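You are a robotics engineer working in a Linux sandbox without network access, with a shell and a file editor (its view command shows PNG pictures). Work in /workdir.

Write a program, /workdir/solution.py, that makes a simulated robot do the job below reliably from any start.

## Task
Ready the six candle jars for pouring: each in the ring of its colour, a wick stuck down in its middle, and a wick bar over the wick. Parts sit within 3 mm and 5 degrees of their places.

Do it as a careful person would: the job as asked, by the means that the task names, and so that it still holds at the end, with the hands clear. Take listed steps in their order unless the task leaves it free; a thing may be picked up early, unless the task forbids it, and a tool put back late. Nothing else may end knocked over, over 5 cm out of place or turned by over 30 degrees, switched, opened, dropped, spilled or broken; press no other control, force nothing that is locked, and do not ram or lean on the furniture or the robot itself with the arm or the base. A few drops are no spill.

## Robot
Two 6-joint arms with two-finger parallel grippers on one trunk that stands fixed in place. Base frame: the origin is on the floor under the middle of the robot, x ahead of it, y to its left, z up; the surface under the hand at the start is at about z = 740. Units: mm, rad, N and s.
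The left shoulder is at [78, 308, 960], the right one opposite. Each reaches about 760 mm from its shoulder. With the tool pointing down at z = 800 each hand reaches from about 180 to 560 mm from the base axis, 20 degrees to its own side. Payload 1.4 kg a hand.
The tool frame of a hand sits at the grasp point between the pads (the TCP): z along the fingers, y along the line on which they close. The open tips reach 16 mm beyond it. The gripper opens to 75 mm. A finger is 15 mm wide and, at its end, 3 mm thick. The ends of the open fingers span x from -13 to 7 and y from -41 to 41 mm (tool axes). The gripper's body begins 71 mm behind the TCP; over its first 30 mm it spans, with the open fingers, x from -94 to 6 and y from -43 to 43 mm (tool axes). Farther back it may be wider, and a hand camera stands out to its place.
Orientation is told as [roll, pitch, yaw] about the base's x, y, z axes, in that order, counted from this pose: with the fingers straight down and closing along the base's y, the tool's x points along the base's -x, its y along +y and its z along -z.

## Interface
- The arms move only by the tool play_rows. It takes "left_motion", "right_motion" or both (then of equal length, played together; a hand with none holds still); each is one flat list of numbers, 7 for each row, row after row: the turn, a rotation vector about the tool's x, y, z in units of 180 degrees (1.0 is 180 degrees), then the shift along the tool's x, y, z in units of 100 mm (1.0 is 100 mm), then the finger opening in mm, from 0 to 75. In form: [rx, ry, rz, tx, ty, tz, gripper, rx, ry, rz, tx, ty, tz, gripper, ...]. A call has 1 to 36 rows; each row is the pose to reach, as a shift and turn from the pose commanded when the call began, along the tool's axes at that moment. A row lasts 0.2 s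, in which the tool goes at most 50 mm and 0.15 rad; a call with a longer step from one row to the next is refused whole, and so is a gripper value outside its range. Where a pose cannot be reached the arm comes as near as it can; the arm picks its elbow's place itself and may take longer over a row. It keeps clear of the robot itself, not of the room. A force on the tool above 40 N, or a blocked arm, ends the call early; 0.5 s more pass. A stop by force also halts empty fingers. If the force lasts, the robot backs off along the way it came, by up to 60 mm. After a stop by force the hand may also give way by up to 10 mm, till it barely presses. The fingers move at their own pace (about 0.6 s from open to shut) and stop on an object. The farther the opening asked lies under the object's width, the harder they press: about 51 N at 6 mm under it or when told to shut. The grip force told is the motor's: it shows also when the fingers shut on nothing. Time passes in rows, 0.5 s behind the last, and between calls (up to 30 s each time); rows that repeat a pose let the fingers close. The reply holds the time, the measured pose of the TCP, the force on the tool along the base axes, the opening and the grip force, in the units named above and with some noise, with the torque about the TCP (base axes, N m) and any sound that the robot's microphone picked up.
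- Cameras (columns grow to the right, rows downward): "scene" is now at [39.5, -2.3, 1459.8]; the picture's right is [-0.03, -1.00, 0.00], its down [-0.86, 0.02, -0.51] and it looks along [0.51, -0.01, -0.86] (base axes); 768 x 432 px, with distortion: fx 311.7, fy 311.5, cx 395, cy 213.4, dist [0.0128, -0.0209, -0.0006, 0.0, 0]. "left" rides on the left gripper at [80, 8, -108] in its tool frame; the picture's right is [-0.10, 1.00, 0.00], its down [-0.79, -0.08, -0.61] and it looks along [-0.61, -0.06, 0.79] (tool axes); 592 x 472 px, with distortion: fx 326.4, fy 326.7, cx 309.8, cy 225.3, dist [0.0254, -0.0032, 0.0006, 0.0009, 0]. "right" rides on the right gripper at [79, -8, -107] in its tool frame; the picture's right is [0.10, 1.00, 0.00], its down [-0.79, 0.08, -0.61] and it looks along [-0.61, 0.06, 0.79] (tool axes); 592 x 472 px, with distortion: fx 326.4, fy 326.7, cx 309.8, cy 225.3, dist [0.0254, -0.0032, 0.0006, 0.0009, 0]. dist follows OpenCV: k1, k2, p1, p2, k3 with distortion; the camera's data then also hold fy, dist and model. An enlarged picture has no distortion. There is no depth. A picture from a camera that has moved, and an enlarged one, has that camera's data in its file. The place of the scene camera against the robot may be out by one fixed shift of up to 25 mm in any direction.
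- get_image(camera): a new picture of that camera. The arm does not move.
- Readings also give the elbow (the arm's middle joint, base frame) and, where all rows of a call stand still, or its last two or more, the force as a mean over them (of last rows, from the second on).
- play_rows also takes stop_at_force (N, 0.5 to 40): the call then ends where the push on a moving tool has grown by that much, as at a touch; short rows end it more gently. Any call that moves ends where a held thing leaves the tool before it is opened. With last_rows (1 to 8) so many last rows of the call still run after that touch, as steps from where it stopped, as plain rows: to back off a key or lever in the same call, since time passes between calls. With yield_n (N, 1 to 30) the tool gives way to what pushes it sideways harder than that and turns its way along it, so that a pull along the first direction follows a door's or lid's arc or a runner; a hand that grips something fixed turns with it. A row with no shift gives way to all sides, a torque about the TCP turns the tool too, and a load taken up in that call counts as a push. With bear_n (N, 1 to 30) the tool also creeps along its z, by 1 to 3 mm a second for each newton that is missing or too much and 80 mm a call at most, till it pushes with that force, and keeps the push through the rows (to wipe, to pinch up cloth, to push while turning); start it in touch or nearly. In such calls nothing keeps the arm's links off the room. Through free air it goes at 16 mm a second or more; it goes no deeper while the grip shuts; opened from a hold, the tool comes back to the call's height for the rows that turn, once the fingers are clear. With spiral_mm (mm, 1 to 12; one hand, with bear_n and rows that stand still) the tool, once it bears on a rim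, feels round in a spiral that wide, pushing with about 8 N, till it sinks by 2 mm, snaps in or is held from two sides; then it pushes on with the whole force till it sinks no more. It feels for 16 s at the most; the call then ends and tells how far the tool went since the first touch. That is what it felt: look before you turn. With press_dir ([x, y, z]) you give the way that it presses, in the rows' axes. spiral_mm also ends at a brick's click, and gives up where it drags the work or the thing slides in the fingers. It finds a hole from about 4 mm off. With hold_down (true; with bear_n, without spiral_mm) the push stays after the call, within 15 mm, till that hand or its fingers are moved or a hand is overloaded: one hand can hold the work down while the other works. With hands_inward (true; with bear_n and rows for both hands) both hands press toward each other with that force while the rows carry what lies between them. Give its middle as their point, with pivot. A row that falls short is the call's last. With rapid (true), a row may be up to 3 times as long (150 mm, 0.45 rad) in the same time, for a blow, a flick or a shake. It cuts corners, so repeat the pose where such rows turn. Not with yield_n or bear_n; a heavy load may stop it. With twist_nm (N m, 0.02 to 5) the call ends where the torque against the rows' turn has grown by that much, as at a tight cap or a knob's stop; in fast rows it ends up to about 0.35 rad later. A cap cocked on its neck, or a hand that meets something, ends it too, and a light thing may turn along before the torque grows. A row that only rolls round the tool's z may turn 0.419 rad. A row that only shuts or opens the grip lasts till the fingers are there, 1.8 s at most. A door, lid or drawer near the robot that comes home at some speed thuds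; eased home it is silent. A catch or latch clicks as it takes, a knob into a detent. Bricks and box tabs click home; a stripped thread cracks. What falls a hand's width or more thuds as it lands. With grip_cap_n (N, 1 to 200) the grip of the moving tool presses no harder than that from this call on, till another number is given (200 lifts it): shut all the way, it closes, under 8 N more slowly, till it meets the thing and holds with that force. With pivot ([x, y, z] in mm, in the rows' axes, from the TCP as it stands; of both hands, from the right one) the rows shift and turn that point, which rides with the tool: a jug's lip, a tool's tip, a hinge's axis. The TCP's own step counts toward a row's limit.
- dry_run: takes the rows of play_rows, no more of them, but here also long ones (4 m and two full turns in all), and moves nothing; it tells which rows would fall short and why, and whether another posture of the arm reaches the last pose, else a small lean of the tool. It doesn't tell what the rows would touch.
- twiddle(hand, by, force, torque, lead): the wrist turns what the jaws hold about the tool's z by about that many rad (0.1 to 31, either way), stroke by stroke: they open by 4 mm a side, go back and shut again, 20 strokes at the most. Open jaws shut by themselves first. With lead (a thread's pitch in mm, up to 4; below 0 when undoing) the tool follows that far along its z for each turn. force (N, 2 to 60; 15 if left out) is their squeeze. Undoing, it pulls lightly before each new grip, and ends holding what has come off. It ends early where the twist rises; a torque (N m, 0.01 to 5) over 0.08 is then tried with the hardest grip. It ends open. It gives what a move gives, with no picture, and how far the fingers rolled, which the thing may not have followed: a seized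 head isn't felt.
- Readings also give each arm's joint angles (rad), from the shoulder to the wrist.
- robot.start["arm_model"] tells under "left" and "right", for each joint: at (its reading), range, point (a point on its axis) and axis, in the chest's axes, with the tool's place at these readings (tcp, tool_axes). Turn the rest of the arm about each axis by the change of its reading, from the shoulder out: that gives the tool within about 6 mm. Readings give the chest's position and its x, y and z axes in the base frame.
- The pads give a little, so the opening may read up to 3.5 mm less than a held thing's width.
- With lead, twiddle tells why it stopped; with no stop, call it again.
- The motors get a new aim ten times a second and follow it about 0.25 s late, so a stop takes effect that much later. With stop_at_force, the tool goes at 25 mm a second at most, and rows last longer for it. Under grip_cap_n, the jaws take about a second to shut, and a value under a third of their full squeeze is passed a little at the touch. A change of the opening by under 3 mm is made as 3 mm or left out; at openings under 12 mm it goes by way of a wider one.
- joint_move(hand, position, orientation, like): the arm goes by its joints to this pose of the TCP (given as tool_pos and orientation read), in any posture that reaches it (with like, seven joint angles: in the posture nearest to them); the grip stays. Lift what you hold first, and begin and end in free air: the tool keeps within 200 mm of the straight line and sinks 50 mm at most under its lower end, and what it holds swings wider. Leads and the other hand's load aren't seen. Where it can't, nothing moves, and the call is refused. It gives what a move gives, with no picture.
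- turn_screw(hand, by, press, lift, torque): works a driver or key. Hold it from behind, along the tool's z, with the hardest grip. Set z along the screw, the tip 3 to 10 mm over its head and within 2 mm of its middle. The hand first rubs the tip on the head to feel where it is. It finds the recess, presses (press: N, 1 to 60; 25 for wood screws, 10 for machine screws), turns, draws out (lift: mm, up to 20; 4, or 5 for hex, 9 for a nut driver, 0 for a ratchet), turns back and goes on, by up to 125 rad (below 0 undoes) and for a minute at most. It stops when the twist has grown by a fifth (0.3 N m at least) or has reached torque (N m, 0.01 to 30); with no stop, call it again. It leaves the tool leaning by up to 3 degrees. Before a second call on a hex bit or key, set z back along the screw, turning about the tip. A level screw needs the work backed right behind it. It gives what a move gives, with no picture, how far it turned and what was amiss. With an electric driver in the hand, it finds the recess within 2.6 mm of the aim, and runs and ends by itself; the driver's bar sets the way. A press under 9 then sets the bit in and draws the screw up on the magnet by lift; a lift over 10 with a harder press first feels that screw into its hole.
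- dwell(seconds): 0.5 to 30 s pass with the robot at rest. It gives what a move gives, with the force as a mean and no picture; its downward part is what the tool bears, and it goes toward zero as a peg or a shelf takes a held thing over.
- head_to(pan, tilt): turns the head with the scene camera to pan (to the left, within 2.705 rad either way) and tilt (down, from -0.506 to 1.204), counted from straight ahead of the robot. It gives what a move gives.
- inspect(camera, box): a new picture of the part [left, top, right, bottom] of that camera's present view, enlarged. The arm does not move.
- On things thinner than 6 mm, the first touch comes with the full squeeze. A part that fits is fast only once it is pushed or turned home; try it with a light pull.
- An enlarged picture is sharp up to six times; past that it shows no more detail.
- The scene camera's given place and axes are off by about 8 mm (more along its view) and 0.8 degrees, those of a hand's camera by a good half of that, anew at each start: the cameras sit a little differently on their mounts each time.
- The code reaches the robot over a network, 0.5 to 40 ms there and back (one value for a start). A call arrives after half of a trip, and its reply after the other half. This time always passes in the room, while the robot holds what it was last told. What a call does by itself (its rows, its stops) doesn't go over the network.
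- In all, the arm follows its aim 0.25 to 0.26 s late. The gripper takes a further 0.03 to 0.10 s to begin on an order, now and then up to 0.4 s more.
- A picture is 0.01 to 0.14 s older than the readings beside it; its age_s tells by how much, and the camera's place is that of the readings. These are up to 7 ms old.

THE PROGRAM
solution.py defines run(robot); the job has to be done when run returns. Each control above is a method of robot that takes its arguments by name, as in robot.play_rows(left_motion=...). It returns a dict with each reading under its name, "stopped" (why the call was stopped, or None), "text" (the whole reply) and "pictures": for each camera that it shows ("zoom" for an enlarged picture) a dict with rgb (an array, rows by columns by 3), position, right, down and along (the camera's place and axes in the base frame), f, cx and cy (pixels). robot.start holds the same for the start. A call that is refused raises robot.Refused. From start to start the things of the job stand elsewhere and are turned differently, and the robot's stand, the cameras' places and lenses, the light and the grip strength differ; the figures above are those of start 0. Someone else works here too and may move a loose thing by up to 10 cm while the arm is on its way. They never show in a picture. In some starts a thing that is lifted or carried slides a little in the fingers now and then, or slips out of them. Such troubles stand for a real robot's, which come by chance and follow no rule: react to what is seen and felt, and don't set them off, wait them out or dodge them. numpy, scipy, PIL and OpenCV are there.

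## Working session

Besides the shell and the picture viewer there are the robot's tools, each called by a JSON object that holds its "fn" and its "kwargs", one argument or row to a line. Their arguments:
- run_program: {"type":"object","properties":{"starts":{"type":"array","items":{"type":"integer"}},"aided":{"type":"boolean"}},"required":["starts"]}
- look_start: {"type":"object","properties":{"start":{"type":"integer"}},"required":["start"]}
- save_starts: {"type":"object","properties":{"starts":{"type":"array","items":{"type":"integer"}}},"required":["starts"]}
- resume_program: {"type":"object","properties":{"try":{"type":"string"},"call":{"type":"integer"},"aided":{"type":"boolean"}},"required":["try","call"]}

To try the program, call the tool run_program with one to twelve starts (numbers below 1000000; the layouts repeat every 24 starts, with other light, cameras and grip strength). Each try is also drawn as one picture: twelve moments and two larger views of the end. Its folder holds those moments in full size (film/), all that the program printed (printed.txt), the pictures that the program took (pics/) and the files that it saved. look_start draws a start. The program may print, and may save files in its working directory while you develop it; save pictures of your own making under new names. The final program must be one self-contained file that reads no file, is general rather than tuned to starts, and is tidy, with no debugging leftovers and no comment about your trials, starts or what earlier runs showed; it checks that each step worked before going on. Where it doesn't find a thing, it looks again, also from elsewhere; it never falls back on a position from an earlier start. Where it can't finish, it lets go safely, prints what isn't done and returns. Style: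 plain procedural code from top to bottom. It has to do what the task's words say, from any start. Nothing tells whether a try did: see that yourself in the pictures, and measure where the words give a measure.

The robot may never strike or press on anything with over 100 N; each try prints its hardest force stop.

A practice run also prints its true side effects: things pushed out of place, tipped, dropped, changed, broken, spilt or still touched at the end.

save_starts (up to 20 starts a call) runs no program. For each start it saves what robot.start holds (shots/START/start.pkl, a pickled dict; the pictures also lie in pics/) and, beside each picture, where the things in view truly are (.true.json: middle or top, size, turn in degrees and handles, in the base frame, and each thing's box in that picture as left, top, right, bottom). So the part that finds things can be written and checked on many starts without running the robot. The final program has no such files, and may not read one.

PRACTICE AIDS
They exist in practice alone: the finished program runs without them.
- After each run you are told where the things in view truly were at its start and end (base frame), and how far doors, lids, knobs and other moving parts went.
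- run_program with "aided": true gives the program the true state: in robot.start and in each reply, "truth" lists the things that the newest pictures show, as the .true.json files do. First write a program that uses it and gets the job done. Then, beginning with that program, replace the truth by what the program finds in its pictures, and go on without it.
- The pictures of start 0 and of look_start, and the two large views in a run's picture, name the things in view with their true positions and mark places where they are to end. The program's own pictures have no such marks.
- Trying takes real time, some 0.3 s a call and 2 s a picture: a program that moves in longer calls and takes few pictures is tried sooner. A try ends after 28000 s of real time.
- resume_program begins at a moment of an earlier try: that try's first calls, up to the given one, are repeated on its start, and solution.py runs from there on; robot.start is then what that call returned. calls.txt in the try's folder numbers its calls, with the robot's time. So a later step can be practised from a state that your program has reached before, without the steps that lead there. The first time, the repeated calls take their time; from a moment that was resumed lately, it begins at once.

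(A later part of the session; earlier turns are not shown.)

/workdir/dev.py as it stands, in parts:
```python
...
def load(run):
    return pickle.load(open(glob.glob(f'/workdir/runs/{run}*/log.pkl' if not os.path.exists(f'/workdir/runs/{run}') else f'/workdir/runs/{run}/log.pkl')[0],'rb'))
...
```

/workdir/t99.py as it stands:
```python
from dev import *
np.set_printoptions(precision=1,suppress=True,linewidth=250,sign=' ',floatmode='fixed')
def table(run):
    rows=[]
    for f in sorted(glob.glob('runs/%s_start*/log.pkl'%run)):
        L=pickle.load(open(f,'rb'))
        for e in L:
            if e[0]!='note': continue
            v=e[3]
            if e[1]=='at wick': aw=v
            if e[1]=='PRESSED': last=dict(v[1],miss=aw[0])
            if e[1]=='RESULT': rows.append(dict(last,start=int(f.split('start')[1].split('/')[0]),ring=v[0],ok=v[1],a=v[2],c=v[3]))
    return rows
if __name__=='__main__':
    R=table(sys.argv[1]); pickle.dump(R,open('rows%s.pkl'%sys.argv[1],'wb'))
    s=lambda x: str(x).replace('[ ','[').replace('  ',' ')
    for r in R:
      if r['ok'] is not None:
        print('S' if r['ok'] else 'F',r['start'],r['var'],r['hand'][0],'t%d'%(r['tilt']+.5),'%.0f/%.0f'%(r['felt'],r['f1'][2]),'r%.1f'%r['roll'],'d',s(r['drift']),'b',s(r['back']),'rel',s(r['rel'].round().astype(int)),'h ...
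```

{"fn": "run_program", "kwargs": {
  "starts": [56,56,56,58,3,19,1,2,5,60,61,62],
  "aided": true
}}

```text
start 56: the program ran to its end; ended at 1002 s after 791 calls; force stops 2, the hardest at 40 N; side effects: none; picture: runs/055_start56/film.png
truly, at the start (base frame, mm): candle jar middle [350.0, 164.0, 770.0], turned 35.0 degrees; tabbed wick middle [366.0, -114.0, 789.0], turned -91.0 degrees; wick bar middle [626.0, -79.0, 747.0], turned 3.0 degrees; candle jar middle [731.0, 427.0, 770.0], turned 100.0 degrees; tabbed wick middle [364.0, -174.0, 789.0], turned -91.0 degrees; wick bar middle [539.0, -140.0, 747.0], turned -170.0 degrees; candle jar middle [448.0, 484.0, 770.0], turned -110.0 degrees; tabbed wick middle [363.0, -234.0, 789.0], turned -91.0 degrees; wick bar middle [515.0, -251.0, 747.0], turned -22.0 degrees; candle jar middle [675.0, 289.0, 770.0], turned 66.0 degrees; tabbed wick middle [426.0, -115.0, 789.0], turned -91.0 degrees; wick bar middle [652.0, -249.0, 747.0], turned -9.0 degrees; candle jar middle [315.0, 335.0, 770.0], turned -158.0 degrees; tabbed wick middle [424.0, -175.0, 789.0], turned -91.0 degrees; wick bar middle [548.0, -318.0, 747.0], turned 157.0 degrees; candle jar middle [615.0, 397.0, 770.0], turned 128.0 degrees
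truly, at the end (base frame, mm): candle jar middle [350.0, 164.0, 770.0], turned 35.0 degrees; tabbed wick middle [366.0, -114.0, 789.0], turned -91.0 degrees; wick bar middle [626.0, -79.0, 747.0], turned 3.0 degrees; candle jar middle [731.0, 427.0, 770.0], turned 100.0 degrees; tabbed wick middle [364.0, -174.0, 789.0], turned -91.0 degrees; wick bar middle [539.0, -140.0, 747.0], turned -170.0 degrees; candle jar middle [448.0, 484.0, 770.0], turned -110.0 degrees; tabbed wick middle [363.0, -234.0, 789.0], turned -91.0 degrees; wick bar middle [515.0, -251.0, 747.0], turned -22.0 degrees; candle jar middle [675.0, 289.0, 770.0], turned 66.0 degrees; tabbed wick middle [566.0, 4.0, 802.0], turned -122.0 degrees; wick bar middle [567.0, -3.0, 815.0], turned 81.0 degrees; candle jar middle [315.0, 335.0, 770.0], turned -158.0 degrees; tabbed wick middle [424.0, -175.0, 789.0], turned -91.0 degrees; wick bar middle [548.0, -318.0, 747.0], turned 157.0 degrees; candle jar middle [566.0, -3.0, 782.0], turned 85.0 degrees
Setback: the bar is not where it was.
2  E+! H+! H+ E+! E+! H+! H+! EFAIL!

start 58: the program ran to its end; ended at 598 s after 461 calls; force stops 0; side effects: cd jar2 is still touched; picture: runs/055_start58/film.png
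truly, at the start (base frame, mm): candle jar middle [528.0, 159.0, 770.0], turned 23.0 degrees; tabbed wick middle [325.0, -295.0, 789.0], turned -73.0 degrees; wick bar middle [639.0, -246.0, 747.0], turned -16.0 degrees; candle jar middle [365.0, 152.0, 770.0], turned -115.0 degrees; tabbed wick middle [343.0, -352.0, 789.0], turned -73.0 degrees; wick bar middle [554.0, -318.0, 747.0], turned 24.0 degrees; candle jar middle [457.0, 342.0, 770.0], turned 58.0 degrees; tabbed wick middle [361.0, -410.0, 789.0], turned -73.0 degrees; wick bar middle [755.0, -323.0, 747.0], turned 3.0 degrees; tabbed wick middle [383.0, -277.0, 789.0], turned -73.0 degrees; wick bar middle [556.0, -377.0, 747.0], turned 168.0 degrees; candle jar middle [265.0, 284.0, 770.0], turned -94.0 degrees; tabbed wick middle [400.0, -335.0, 789.0], turned -73.0 degrees; wick bar middle [459.0, -496.0, 747.0], turned 30.0 degrees; candle jar middle [351.0, 27.0, 770.0], turned -114.0 degrees; tabbed wick middle [418.0, -392.0, 789.0], turned -73.0 degrees
truly, at the end (base frame, mm): candle jar middle [528.0, 159.0, 770.0], turned 23.0 degrees; tabbed wick middle [326.0, -295.0, 789.0], turned -73.0 degrees; wick bar middle [639.0, -246.0, 747.0], turned -16.0 degrees; candle jar middle [365.0, 152.0, 770.0], turned -115.0 degrees; tabbed wick middle [343.0, -352.0, 789.0], turned -73.0 degrees; wick bar middle [554.0, -318.0, 747.0], turned 24.0 degrees; candle jar middle [566.0, 32.0, 783.0], turned 28.0 degrees; tabbed wick middle [361.0, -410.0, 789.0], turned -73.0 degrees; wick bar middle [755.0, -323.0, 747.0], turned 3.0 degrees; candle jar middle [698.0, 232.0, 770.0], turned -37.0 degrees; tabbed wick middle [565.0, 33.0, 803.0], turned -40.0 degrees; wick bar middle [556.0, -377.0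, 747.0], turned 168.0 degrees; candle jar middle [265.0, 284.0, 770.0], turned -94.0 degrees; tabbed wick middle [400.0, -335.0, 789.0], turned -73.0 degrees; wick bar middle [459.0, -496.0, 747.0], turned 30.0 degrees; candle jar middle [351.0, 27.0, 770.0], turned -114.0 degrees
.clip(20 * thing.pose[:3, 2], -0.8, 0.8) * [1, 1, 0])
    ~~~~~~~~~^^^^^^^^^^^^^^^^^^^^^^^^^^^^^^^^^^^^^^^^^^^^^^^^^^^^^^^^^^^^^^^^^^^^^^^^^^^^^
  File "solution.py", line 1818, in place_jar
    raise Trouble("the jar does not go into its ring")
<run_path>.Trouble: the jar does not go into its ring

0  E+! H+! H+!

start 3: the program ran to its end; ended at 706 s after 589 calls; force stops 0; side effects: none; picture: runs/055_start3/film.png
truly, at the start (base frame, mm): candle jar middle [319.0, 328.0, 770.0], turned -21.0 degrees; tabbed wick middle [345.0, -209.0, 789.0], turned -109.0 degrees; wick bar middle [600.0, -210.0, 747.0], turned -5.0 degrees; candle jar middle [355.0, 40.0, 770.0], turned -156.0 degrees; tabbed wick middle [326.0, -266.0, 789.0], turned -109.0 degrees; wick bar middle [568.0, -252.0, 747.0], turned -1.0 degrees; candle jar middle [493.0, 372.0, 770.0], turned -174.0 degrees; tabbed wick middle [306.0, -323.0, 789.0], turned -109.0 degrees; wick bar middle [521.0, -307.0, 747.0], turned 15.0 degrees; candle jar middle [505.0, 233.0, 770.0], turned -49.0 degrees; tabbed wick middle [402.0, -229.0, 789.0], turned -109.0 degrees; wick bar middle [504.0, -383.0, 747.0], turned -24.0 degrees; candle jar middle [728.0, 324.0, 770.0], turned -63.0 degrees; tabbed wick middle [383.0, -286.0, 789.0], turned -109.0 degrees; wick bar middle [674.0, -332.0, 747.0], turned -17.0 degrees; candle jar middle [635.0, 302.0, 770.0], turned 92.0 degrees
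truly, at the end (base frame, mm): tabbed wick middle [475.0, -102.0, 802.0], turned -123.0 degrees; wick bar middle [600.0, -210.0, 747.0], turned -5.0 degrees; candle jar middle [355.0, 40.0, 770.0], turned -156.0 degrees; tabbed wick middle [326.0, -266.0, 789.0], turned -109.0 degrees; wick bar middle [568.0, -252.0, 747.0], turned -1.0 degrees; tabbed wick middle [306.0, -323.0, 789.0], turned -109.0 degrees; wick bar middle [521.0, -307.0, 747.0], turned 15.0 degrees; candle jar middle [474.0, -102.0, 782.0], turned -87.0 degrees; tabbed wick middle [402.0, -229.0, 789.0], turned -109.0 degrees; wick bar middle [474.0, -102.0, 815.0], turned 86.0 degrees; candle jar middle [728.0, 324.0, 770.0], turned -63.0 degrees; tabbed wick middle [383.0, -286.0, 789.0], turned -109.0 degrees; wick bar middle [674.0, -332.0, 747.0], turned -17.0 degrees; tabbed wick middle [363.0, -343.0, 789.0], turned -109.0 degrees; wick bar middle [548.0, -460.0, 747.0], turned 168.0 degrees; wick plate middle [354.0, -276.0, 742.0], turned -109.0 degrees
^^^^^^^^^^^^^^^
  File "solution.py", line 1711, in take
    reach_for(scene, thing, stance)
    ~~~~~~~~~^^^^^^^^^^^^^^^^^^^^^^
  File "solution.py", line 1705, in reach_for
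    raise Trouble("the fingers do not get down to the %s" % kind)
<run_path>.Trouble: the fingers do not get down to the jar

5  E+ H+! HFAIL E+!

start 19: the program ran to its end; ended at 965 s after 760 calls; force stops 2, the hardest at 40 N; side effects: none; picture: runs/055_start19/film.png
truly, at the start (base frame, mm): candle jar middle [522.0, 254.0, 770.0], turned 78.0 degrees; tabbed wick middle [301.0, -172.0, 789.0], turned -78.0 degrees; wick bar middle [502.0, -258.0, 747.0], turned -26.0 degrees; candle jar middle [623.0, 194.0, 770.0], turned 77.0 degrees; tabbed wick middle [313.0, -231.0, 789.0], turned -78.0 degrees; wick bar middle [595.0, -253.0, 747.0], turned 0.0 degrees; candle jar middle [248.0, 243.0, 770.0], turned 77.0 degrees; tabbed wick middle [325.0, -290.0, 789.0], turned -78.0 degrees; wick bar middle [773.0, -227.0, 747.0], turned -173.0 degrees; candle jar middle [712.0, 392.0, 770.0], turned 129.0 degrees; tabbed wick middle [360.0, -160.0, 789.0], turned -78.0 degrees; wick bar middle [706.0, -271.0, 747.0], turned -5.0 degrees; candle jar middle [394.0, 401.0, 770.0], turned 43.0 degrees; tabbed wick middle [372.0, -219.0, 789.0], turned -78.0 degrees; wick bar middle [588.0, -398.0, 747.0], turned 14.0 degrees; candle jar middle [327.0, 66.0, 770.0], turned 120.0 degrees
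truly, at the end (base frame, mm): tabbed wick middle [301.0, -172.0, 789.0], turned -78.0 degrees; wick bar middle [473.0, -102.0, 815.0], turned 79.0 degrees; candle jar middle [623.0, 194.0, 770.0], turned 77.0 degrees; tabbed wick middle [313.0, -231.0, 789.0], turned -78.0 degrees; wick bar middle [595.0, -253.0, 747.0], turned 0.0 degrees; candle jar middle [218.0, 190.0, 770.0], turned 85.0 degrees; tabbed wick middle [325.0, -290.0, 789.0], turned -78.0 degrees; wick bar middle [773.0, -227.0, 747.0], turned -173.0 degrees; candle jar middle [474.0, -102.0, 782.0], turned 79.0 degrees; tabbed wick middle [474.0, -103.0, 802.0], turned -81.0 degrees; wick bar middle [706.0, -271.0, 747.0], turned -5.0 degrees; candle jar middle [394.0, 401.0, 770.0], turned 43.0 degrees; tabbed wick middle [372.0, -219.0, 789.0], turned -78.0 degrees; wick bar middle [588.0, -398.0, 747.0], turned 14.0 degrees; candle jar middle [327.0, 66.0, 770.0], turned 120.0 degrees; tabbed wick middle [384.0, -278.0, 789.0], turned -78.0 degrees
Setback: the jar is not where it was.
5  E+ H+ H+ E+! E+ H+ H+ E+!

start 1: the program ran to its end; ended at 957 s after 777 calls; force stops 2, the hardest at 40 N; side effects: none; picture: runs/055_start1/film.png
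truly, at the start (base frame, mm): candle jar middle [377.0, 417.0, 770.0], turned 139.0 degrees; tabbed wick middle [415.0, -225.0, 789.0], turned -104.0 degrees; wick bar middle [698.0, -96.0, 747.0], turned 92.0 degrees; candle jar middle [529.0, 289.0, 770.0], turned -10.0 degrees; tabbed wick middle [400.0, -284.0, 789.0], turned -104.0 degrees; wick bar middle [657.0, -237.0, 747.0], turned 137.0 degrees; candle jar middle [614.0, 201.0, 770.0], turned -56.0 degrees; tabbed wick middle [386.0, -342.0, 789.0], turned -104.0 degrees; wick bar middle [589.0, -311.0, 747.0], turned -9.0 degrees; candle jar middle [500.0, 462.0, 770.0], turned 94.0 degrees; tabbed wick middle [473.0, -240.0, 789.0], turned -104.0 degrees; wick bar middle [707.0, -319.0, 747.0], turned -27.0 degrees; candle jar middle [623.0, 329.0, 770.0], turned 147.0 degrees; tabbed wick middle [458.0, -298.0, 789.0], turned -104.0 degrees; wick bar middle [571.0, -372.0, 747.0], turned 30.0 degrees; candle jar middle [312.0, 291.0, 770.0], turned -55.0 degrees
truly, at the end (base frame, mm): tabbed wick middle [567.0, 80.0, 802.0], turned -66.0 degrees; wick bar middle [698.0, -96.0, 747.0], turned 92.0 degrees; candle jar middle [529.0, 289.0, 770.0], turned -10.0 degrees; tabbed wick middle [400.0, -284.0, 789.0], turned -104.0 degrees; wick bar middle [657.0, -237.0, 747.0], turned 137.0 degrees; candle jar middle [567.0, 82.0, 782.0], turned -64.0 degrees; tabbed wick middle [386.0, -342.0, 789.0], turned -104.0 degrees; wick bar middle [589.0, -311.0, 747.0], turned -9.0 degrees; tabbed wick middle [473.0, -240.0, 789.0], turned -104.0 degrees; wick bar middle [707.0, -319.0, 747.0], turned -27.0 degrees; candle jar middle [623.0, 329.0, 770.0], turned 147.0 degrees; tabbed wick middle [458.0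, -298.0, 789.0], turned -104.0 degrees; wick bar middle [567.0, 83.0, 815.0], turned -91.0 degrees; candle jar middle [312.0, 291.0, 770.0], turned -55.0 degrees; tabbed wick middle [444.0, -356.0, 789.0], turned -104.0 degrees; wick bar middle [600.0, -486.0, 747.0], turned 149.0 degrees
0  E+! HFAIL! H+! E+! E+! HFAIL! HFAIL E+

start 2: the program ran to its end; ended at 699 s after 562 calls; force stops 1, the hardest at 40 N; side effects: none; picture: runs/055_start2/film.png
truly, at the start (base frame, mm): candle jar middle [728.0, 355.0, 770.0], turned 6.0 degrees; tabbed wick middle [324.0, -126.0, 789.0], turned -67.0 degrees; wick bar middle [539.0, -123.0, 747.0], turned 4.0 degrees; candle jar middle [338.0, 301.0, 770.0], turned 117.0 degrees; tabbed wick middle [348.0, -181.0, 789.0], turned -67.0 degrees; wick bar middle [616.0, -125.0, 747.0], turned -101.0 degrees; candle jar middle [328.0, 182.0, 770.0], turned -166.0 degrees; tabbed wick middle [372.0, -236.0, 789.0], turned -67.0 degrees; wick bar middle [553.0, -237.0, 747.0], turned 18.0 degrees; candle jar middle [628.0, 404.0, 770.0], turned -118.0 degrees; tabbed wick middle [379.0, -102.0, 789.0], turned -67.0 degrees; wick bar middle [703.0, -222.0, 747.0], turned -156.0 degrees; candle jar middle [526.0, 295.0, 770.0], turned -35.0 degrees; tabbed wick middle [403.0, -157.0, 789.0], turned -67.0 degrees; wick bar middle [517.0, -340.0, 747.0], turned -156.0 degrees; candle jar middle [501.0, 490.0, 770.0], turned 169.0 degrees
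truly, at the end (base frame, mm): candle jar middle [728.0, 355.0, 770.0], turned 6.0 degrees; tabbed wick middle [324.0, -127.0, 789.0], turned -67.0 degrees; wick bar middle [539.0, -123.0, 747.0], turned 4.0 degrees; candle jar middle [338.0, 301.0, 770.0], turned 117.0 degrees; tabbed wick middle [348.0, -182.0, 789.0], turned -67.0 degrees; wick bar middle [616.0, -125.0, 747.0], turned -101.0 degrees; candle jar middle [566.0, 182.0, 782.0], turned -150.0 degrees; tabbed wick middle [372.0, -237.0, 789.0], turned -67.0 degrees; wick bar middle [553.0, -237.0, 747.0], turned 18.0 degrees; candle jar middle [628.0, 404.0, 770.0], turned -118.0 degrees; tabbed wick middle [564.0, 180.0, 802.0], turned -21.0 degrees; wick bar middle [703.0, -222.0, 747.0], turned -156.0 degrees; candle jar middle [525.0, 295.0, 770.0], turned -36.0 degrees; tabbed wick middle [403.0, -158.0, 789.0], turned -67.0 degrees; wick bar middle [566.0, 182.0, 815.0], turned 99.0 degrees; candle jar middle [501.0, 490.0, 770.0], turned 169.0 degrees
", line 645, in follow
    play(arm, rows)
    ~~~~^^^^^^^^^^^
  File "solution.py", line 613, in play
    raise Trouble(reply["stopped"] or "the %s arm fell short" % arm.hand)
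<run_path>.Trouble: stopped in row 5 (left hand): the held thing left the tool; the commanded pose is now the measured one

0  E+ H+ H+ E+! E+!

start 5: the program ran to its end; ended at 893 s after 740 calls; force stops 0; side effects: none; picture: runs/055_start5/film.png
truly, at the start (base frame, mm): candle jar middle [417.0, 259.0, 770.0], turned 14.0 degrees; tabbed wick middle [311.0, -139.0, 789.0], turned -80.0 degrees; wick bar middle [568.0, -164.0, 747.0], turned 9.0 degrees; candle jar middle [344.0, 58.0, 770.0], turned 66.0 degrees; tabbed wick middle [322.0, -198.0, 789.0], turned -80.0 degrees; wick bar middle [518.0, -234.0, 747.0], turned -1.0 degrees; candle jar middle [536.0, 276.0, 770.0], turned -102.0 degrees; tabbed wick middle [333.0, -257.0, 789.0], turned -80.0 degrees; wick bar middle [667.0, -207.0, 747.0], turned 77.0 degrees; candle jar middle [627.0, 261.0, 770.0], turned -118.0 degrees; tabbed wick middle [370.0, -128.0, 789.0], turned -80.0 degrees; wick bar middle [701.0, -300.0, 747.0], turned -17.0 degrees; candle jar middle [585.0, 403.0, 770.0], turned -76.0 degrees; tabbed wick middle [381.0, -187.0, 789.0], turned -80.0 degrees; wick bar middle [491.0, -386.0, 747.0], turned -9.0 degrees; candle jar middle [320.0, 288.0, 770.0], turned 149.0 degrees
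truly, at the end (base frame, mm): candle jar middle [417.0, 259.0, 770.0], turned 14.0 degrees; tabbed wick middle [311.0, -139.0, 789.0], turned -80.0 degrees; wick bar middle [568.0, -164.0, 747.0], turned 9.0 degrees; candle jar middle [344.0, 58.0, 770.0], turned 66.0 degrees; tabbed wick middle [322.0, -198.0, 789.0], turned -80.0 degrees; wick bar middle [518.0, -234.0, 747.0], turned -1.0 degrees; candle jar middle [566.0, 132.0, 782.0], turned -117.0 degrees; tabbed wick middle [333.0, -257.0, 789.0], turned -80.0 degrees; wick bar middle [667.0, -207.0, 747.0], turned 77.0 degrees; candle jar middle [627.0, 261.0, 770.0], turned -118.0 degrees; tabbed wick middle [566.0, 134.0, 802.0], turned -37.0 degrees; wick bar middle [701.0, -300.0, 747.0], turned -17.0 degrees; candle jar middle [585.0, 403.0, 770.0], turned -76.0 degrees; tabbed wick middle [381.0, -187.0, 789.0], turned -80.0 degrees; wick bar middle [566.0, 132.0, 815.0], turned -87.0 degrees; candle jar middle [320.0, 288.0, 770.0], turned 149.0 degrees
0  E+ H+! H+ E+! E+! H+ H+ E+!

start 60: the program ran to its end; ended at 285 s after 219 calls; force stops 0; side effects: none; picture: runs/055_start60/film.png
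truly, at the start (base frame, mm): candle jar middle [517.0, 314.0, 770.0], turned -142.0 degrees; tabbed wick middle [397.0, -199.0, 789.0], turned -72.0 degrees; wick bar middle [586.0, -111.0, 747.0], turned 5.0 degrees; candle jar middle [347.0, 268.0, 770.0], turned 43.0 degrees; tabbed wick middle [415.0, -256.0, 789.0], turned -72.0 degrees; wick bar middle [614.0, -158.0, 747.0], turned 9.0 degrees; candle jar middle [765.0, 402.0, 770.0], turned -149.0 degrees; tabbed wick middle [434.0, -313.0, 789.0], turned -72.0 degrees; wick bar middle [585.0, -209.0, 747.0], turned 8.0 degrees; candle jar middle [539.0, 420.0, 770.0], turned 132.0 degrees; tabbed wick middle [454.0, -180.0, 789.0], turned -72.0 degrees; wick bar middle [721.0, -226.0, 747.0], turned 16.0 degrees; candle jar middle [232.0, 283.0, 770.0], turned 88.0 degrees; tabbed wick middle [473.0, -237.0, 789.0], turned -72.0 degrees; wick bar middle [591.0, -282.0, 747.0], turned 10.0 degrees; candle jar middle [314.0, 105.0, 770.0], turned 112.0 degrees
truly, at the end (base frame, mm): candle jar middle [540.0, 97.0, 790.0], turned -161.0 degrees; tabbed wick middle [540.0, 95.0, 810.0], turned -32.0 degrees; wick bar middle [539.0, 98.0, 823.0], turned 95.0 degrees; candle jar middle [347.0, 268.0, 770.0], turned 43.0 degrees; tabbed wick middle [415.0, -256.0, 789.0], turned -72.0 degrees; wick bar middle [614.0, -158.0, 747.0], turned 9.0 degrees; candle jar middle [765.0, 402.0, 770.0], turned -149.0 degrees; tabbed wick middle [434.0, -313.0, 789.0], turned -72.0 degrees; wick bar middle [585.0, -209.0, 747.0], turned 8.0 degrees; candle jar middle [539.0, 420.0, 770.0], turned 132.0 degrees; tabbed wick middle [454.0, -180.0, 789.0], turned -72.0 degrees; wick bar middle [721.0, -226.0, 747.0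], turned 16.0 degrees; candle jar middle [232.0, 283.0, 770.0], turned 88.0 degrees; tabbed wick middle [472.0, -237.0, 789.0], turned -72.0 degrees; wick bar middle [591.0, -282.0, 747.0], turned 10.0 degrees; candle jar middle [314.0, 105.0, 770.0], turned 112.0 degrees
", line 645, in follow
    play(arm, rows)
    ~~~~^^^^^^^^^^^
  File "solution.py", line 613, in play
    raise Trouble(reply["stopped"] or "the %s arm fell short" % arm.hand)
<run_path>.Trouble: stopped in row 7 (left hand): the held thing left the tool; the commanded pose is now the measured one

1

start 61: the program ran to its end; ended at 932 s after 760 calls; force stops 2, the hardest at 40 N; side effects: none; picture: runs/055_start61/film.png
truly, at the start (base frame, mm): candle jar middle [332.0, 167.0, 770.0], turned -111.0 degrees; tabbed wick middle [384.0, -149.0, 789.0], turned -81.0 degrees; wick bar middle [672.0, -64.0, 747.0], turned 101.0 degrees; candle jar middle [447.0, 333.0, 770.0], turned -16.0 degrees; tabbed wick middle [393.0, -208.0, 789.0], turned -81.0 degrees; wick bar middle [570.0, -119.0, 747.0], turned 8.0 degrees; candle jar middle [458.0, 577.0, 770.0], turned 149.0 degrees; tabbed wick middle [402.0, -268.0, 789.0], turned -81.0 degrees; wick bar middle [663.0, -168.0, 747.0], turned 8.0 degrees; candle jar middle [545.0, 492.0, 770.0], turned 179.0 degrees; tabbed wick middle [443.0, -140.0, 789.0], turned -81.0 degrees; wick bar middle [550.0, -191.0, 747.0], turned 20.0 degrees; candle jar middle [277.0, 269.0, 770.0], turned 47.0 degrees; tabbed wick middle [452.0, -199.0, 789.0], turned -81.0 degrees; wick bar middle [653.0, -224.0, 747.0], turned -26.0 degrees; candle jar middle [610.0, 308.0, 770.0], turned 128.0 degrees
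truly, at the end (base frame, mm): candle jar middle [332.0, 167.0, 770.0], turned -111.0 degrees; tabbed wick middle [384.0, -149.0, 789.0], turned -81.0 degrees; wick bar middle [672.0, -64.0, 747.0], turned 101.0 degrees; candle jar middle [447.0, 333.0, 770.0], turned -16.0 degrees; tabbed wick middle [475.0, -1.0, 802.0], turned -6.0 degrees; wick bar middle [570.0, -119.0, 747.0], turned 8.0 degrees; candle jar middle [474.0, -2.0, 782.0], turned 85.0 degrees; tabbed wick middle [402.0, -268.0, 789.0], turned -81.0 degrees; wick bar middle [663.0, -168.0, 747.0], turned 8.0 degrees; tabbed wick middle [443.0, -140.0, 789.0], turned -81.0 degrees; wick bar middle [550.0, -191.0, 747.0], turned 20.0 degrees; candle jar middle [277.0, 269.0, 770.0], turned 47.0 degrees; tabbed wick middle [452.0, -200.0, 789.0], turned -81.0 degrees; wick bar middle [653.0, -224.0, 747.0], turned -26.0 degrees; candle jar middle [610.0, 308.0, 770.0], turned 128.0 degrees; tabbed wick middle [461.0, -259.0, 789.0], turned -81.0 degrees
5  E+ H+ H+ EFAIL E+ H+ H+! E+

start 62: the program ran to its end; ended at 1013 s after 828 calls; force stops 2, the hardest at 40 N; side effects: none; picture: runs/055_start62/film.png
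truly, at the start (base frame, mm): candle jar middle [549.0, 404.0, 770.0], turned -126.0 degrees; tabbed wick middle [369.0, -234.0, 789.0], turned -83.0 degrees; wick bar middle [684.0, -144.0, 747.0], turned 1.0 degrees; candle jar middle [362.0, 60.0, 770.0], turned 170.0 degrees; tabbed wick middle [376.0, -293.0, 789.0], turned -83.0 degrees; wick bar middle [558.0, -215.0, 747.0], turned 12.0 degrees; candle jar middle [415.0, 508.0, 770.0], turned 18.0 degrees; tabbed wick middle [384.0, -353.0, 789.0], turned -83.0 degrees; wick bar middle [608.0, -286.0, 747.0], turned 33.0 degrees; candle jar middle [480.0, 244.0, 770.0], turned 167.0 degrees; tabbed wick middle [429.0, -227.0, 789.0], turned -83.0 degrees; wick bar middle [573.0, -361.0, 747.0], turned 1.0 degrees; candle jar middle [603.0, 279.0, 770.0], turned -35.0 degrees; tabbed wick middle [436.0, -286.0, 789.0], turned -83.0 degrees; wick bar middle [651.0, -408.0, 747.0], turned 5.0 degrees; candle jar middle [694.0, 19.0, 770.0], turned 106.0 degrees
truly, at the end (base frame, mm): candle jar middle [549.0, 404.0, 770.0], turned -126.0 degrees; tabbed wick middle [369.0, -234.0, 789.0], turned -83.0 degrees; wick bar middle [684.0, -144.0, 747.0], turned 1.0 degrees; candle jar middle [362.0, 60.0, 770.0], turned 170.0 degrees; tabbed wick middle [376.0, -293.0, 789.0], turned -83.0 degrees; wick bar middle [474.0, -102.0, 815.0], turned 99.0 degrees; candle jar middle [474.0, -102.0, 782.0], turned -58.0 degrees; tabbed wick middle [384.0, -353.0, 789.0], turned -83.0 degrees; wick bar middle [608.0, -286.0, 747.0], turned 33.0 degrees; tabbed wick middle [474.0, -104.0, 802.0], turned -99.0 degrees; wick bar middle [573.0, -361.0, 747.0], turned 1.0 degrees; tabbed wick middle [436.0, -286.0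, 789.0], turned -83.0 degrees; wick bar middle [651.0, -408.0, 747.0], turned 5.0 degrees; candle jar middle [694.0, 19.0, 770.0], turned 106.0 degrees; tabbed wick middle [443.0, -346.0, 789.0], turned -83.0 degrees; wick bar middle [519.0, -501.0, 747.0], turned 2.0 degrees
5  E+! H+ H+ E+ E+ H+ H+ E+!
```

```bash
cd /workdir; python3 t99.py 055 > /dev/null; cat > t104.py <<'E'
from dev import *
np.set_printoptions(precision=1,suppress=True,linewidth=250,sign=' ',floatmode='fixed')
R=pickle.load(open('rows055.pkl','rb')); s=lambda x: str(x).replace('[ ','[').replace('  ',' ')
for r in sorted(R,key=lambda r:(r['var'],r['ok'] is True)):
    print('S' if r['ok'] else 'F',r['start'],r['var'],r['hand'][0],'t%d'%(r['tilt']+.5),'%.0f'%r['felt'],'r%.1f'%r['roll'],'d',s(r['drift']),'rel',s(r['rel'].round().astype(int)),'h%.0f'%r['h'],s(r['a']['wick'][[0,1]].astype(int)))
E
python3 t104.py; grep -h "STOP\|SETBACK" runs/055_*/notes.txt | cut -c1-120 | sed 's/^ *[0-9.]* //' | sort | uniq -c
```

```text
F 56 E l t40 15 r-0.0 d [1.6 -0.2 -1.1] rel [0 -1 -6] h2 [3 0]
F 61 E r t25 16 r-0.2 d [-0.4 -0.1 -0.2] rel [-2 0 -3] h-0 [-3 3]
S 1 E l t25 15 r0.1 d [3.7 -0.2 1.4] rel [0 1 0] h4 [1 -2]
S 1 E l t25 15 r-0.1 d [0.8 0.5 -1.1] rel [0 1 -2] h2 [-2 -3]
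S 1 E l t25 16 r-0.1 d [1.1 0.8 -1.5] rel [-1 1 -2] h1 [-1 -4]
S 1 E l t25 14 r0.1 d [0.4 0.2 -0.9] rel [1 1 1] h2 [0 -2]
S 19 E r t5 14 r-0.0 d [-0.2 0.2 -0.3] rel [-1 0 2] h0 [0 -1]
S 19 E r t5 16 r-0.0 d [1.7 0.2 -4.4] rel [1 1 0] h3 [2 0]
S 19 E r t5 15 r-0.0 d [0.5 0.2 -0.6] rel [-2 0 -6] h1 [-1 -2]
S 19 E r t5 17 r0.1 d [2.3 0.5 -4.4] rel [-2 0 2] h1 [0 -1]
S 2 E l t25 16 r-0.0 d [0.5 -0.1 -1.4] rel [-4 0 -8] h2 [0 -2]
S 2 E l t25 16 r0.1 d [1.1 1.0 -1.0] rel [-2 0 -9] h2 [1 -1]
S 2 E l t25 16 r0.0 d [-0.9 -0.2 -1.6] rel [-2 0 -7] h2 [-2 -1]
S 3 E r t5 15 r-0.4 d [0.2 0.1 -0.6] rel [-2 -1 -1] h1 [1 0]
S 3 E r t25 17 r-0.0 d [0.6 0.4 -1.2] rel [-7 0 -7] h2 [-1 1]
S 5 E l t25 16 r0.1 d [0.5 0.1 -1.1] rel [-5 0 -7] h1 [-1 1]
S 5 E l t25 18 r0.2 d [0.8 -0.4 -1.5] rel [0 -1 0] h-3 [-1 -4]
S 5 E l t25 17 r0.1 d [0.3 0.7 -1.0] rel [-4 0 -6] h-1 [0 0]
S 5 E l t25 14 r0.1 d [1.1 -0.1 -1.1] rel [1 0 1] h3 [1 2]
S 56 E r t33 14 r-0.0 d [-1.3 0.2 -0.9] rel [-2 0 0] h-1 [-2 -2]
S 56 E r t33 12 r0.1 d [1.1 0.2 -1.1] rel [-2 0 -3] h3 [1 1]
S 56 E r t33 12 r0.1 d [-2.7 -0.2 -1.8] rel [-3 0 -1] h1 [-1 0]
S 58 E l t33 15 r0.1 d [-1.4 0.6 1.0] rel [-1 -1 0] h-2 [1 1]
S 61 E r t25 16 r-0.1 d [-0.1 0.4 -0.8] rel [-4 1 -5] h2 [1 -1]
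S 61 E l t25 16 r0.1 d [-0.0 -0.1 -0.1] rel [-4 -1 -8] h1 [0 1]
S 61 E r t25 17 r-0.1 d [0.4 0.3 -1.0] rel [-5 0 -7] h3 [1 1]
S 62 E r t5 17 r-0.2 d [0.1 0.7 -0.1] rel [-2 0 -1] h-1 [1 0]
S 62 E r t5 16 r-0.2 d [0.5 0.3 -0.3] rel [-3 -1 -9] h3 [0 0]
S 62 E r t5 15 r-0.2 d [0.4 0.4 -0.0] rel [-4 -1 -8] h1 [1 -1]
S 62 E r t5 16 r-0.0 d [0.6 0.4 -0.8] rel [-4 0 -1] h-4 [-1 -2]
F 1 H l t25 16 r-0.0 d [-0.1 0.8 -3.7] rel [-5 1 -6] h1 [5 2]
F 1 H l t25 15 r-0.0 d [1.2 0.0 -1.6] rel [-5 0 -7] h3 [-2 -3]
F 1 H l t25 16 r-0.0 d [0.7 0.2 -1.0] rel [-4 1 -7] h4 [-1 -1]
F 3 H r t25 15 r-0.0 d [0.5 0.1 -0.2] rel [0 1 -3] h1 [-2 1]
S 1 H l t25 17 r0.0 d [1.2 0.5 -2.1] rel [10  1 12] h3 [0 -4]
S 19 H r t5 16 r-0.0 d [0.5 -0.1 -1.2] rel [-3 0 -5] h-3 [0 -1]
S 19 H r t5 16 r-0.1 d [0.7 -0.1 -0.6] rel [-3 1 -4] h1 [1 -1]
S 19 H r t5 16 r0.1 d [0.1 0.1 -0.2] rel [-3 0 -7] h2 [1 -2]
S 19 H r t5 15 r0.0 d [-0.3 0.3 -0.6] rel [-3 0 -5] h3 [0 -1]
S 2 H l t25 17 r0.0 d [0.5 0.0 -1.0] rel [-3 0 -8] h1 [-1 -1]
S 2 H l t25 17 r0.0 d [0.7 -0.1 -1.1] rel [-2 0 -7] h3 [1 -4]
S 3 H r t5 16 r-0.1 d [0.6 0.5 -0.3] rel [-3 -3 -5] h1 [2 0]
S 5 H l t25 16 r0.1 d [1.8 0.3 -1.3] rel [-5 0 -9] h3 [-1 1]
S 5 H l t25 16 r-0.0 d [0.7 0.1 -1.0] rel [-3 0 -9] h2 [1 0]
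S 5 H l t25 16 r0.1 d [0.7 -0.1 -0.8] rel [-3 0 -5] h-1 [0 0]
S 5 H l t25 16 r-0.2 d [1.0 -0.1 -1.0] rel [-4 0 -9] h2 [1 0]
S 56 H r t33 13 r0.0 d [-3.1 0.6 -8.1] rel [2 0 3] h2 [0 1]
S 56 H r t33 14 r0.0 d [0.2 -0.3 -1.5] rel [-2 0 0] h1 [2 0]
S 56 H r t33 13 r-0.1 d [-1.1 -0.6 0.8] rel [-4 0 -3] h-0 [-3 -2]
S 56 H r t33 12 r0.1 d [0.4 0.6 -0.8] rel [5 2 4] h-2 [0 1]
S 58 H l t33 14 r-0.1 d [-1.1 -0.2 0.9] rel [-4 0 -6] h1 [0 1]
S 58 H l t33 15 r-0.0 d [-1.7 -0.3 1.2] rel [-2 0 -4] h1 [1 0]
S 61 H r t25 16 r0.0 d [0.7 0.0 -0.7] rel [-2 1 -5] h1 [1 0]
S 61 H r t25 16 r0.1 d [0.3 0.1 -0.5] rel [-2 1 -6] h2 [-1 -1]
S 61 H r t25 16 r0.0 d [0.4 -0.1 -0.5] rel [-4 1 -5] h1 [0 -1]
S 61 H r t25 16 r0.1 d [0.4 0.5 -0.1] rel [0 1 -6] h1 [1 0]
S 62 H r t5 16 r-0.1 d [0.3 -0.4 -0.9] rel [-4 -1 -5] h-3 [0 -1]
S 62 H r t5 15 r-0.1 d [0.8 0.1 -0.4] rel [-1 0 -1] h1 [0 -1]
S 62 H r t5 16 r-0.1 d [0.7 0.2 -0.5] rel [-4 0 -5] h-1 [0 0]
S 62 H r t5 17 r-0.1 d [0.7 0.1 -0.3] rel [-1 0 -7] h-0 [0 1]
      1 SETBACK  stopped in row 1 (left hand): the force on the tool passed its limit at 40 N (the readings are from afte
      4 SETBACK  stopped in row 1 (right hand): the force on the tool passed its limit at 40 N (the readings are from aft
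      1 SETBACK  the bar is not where it was
      1 SETBACK  the jar does not go into its ring
      1 SETBACK  the jar is not where it was
      2 STOP  stopped in row 4 (left hand): the force on the tool passed its limit at 40 N (the readings are from after t
      4 STOP  stopped in row 4 (right hand): the force on the tool passed its limit at 40 N (the readings are from after 
```

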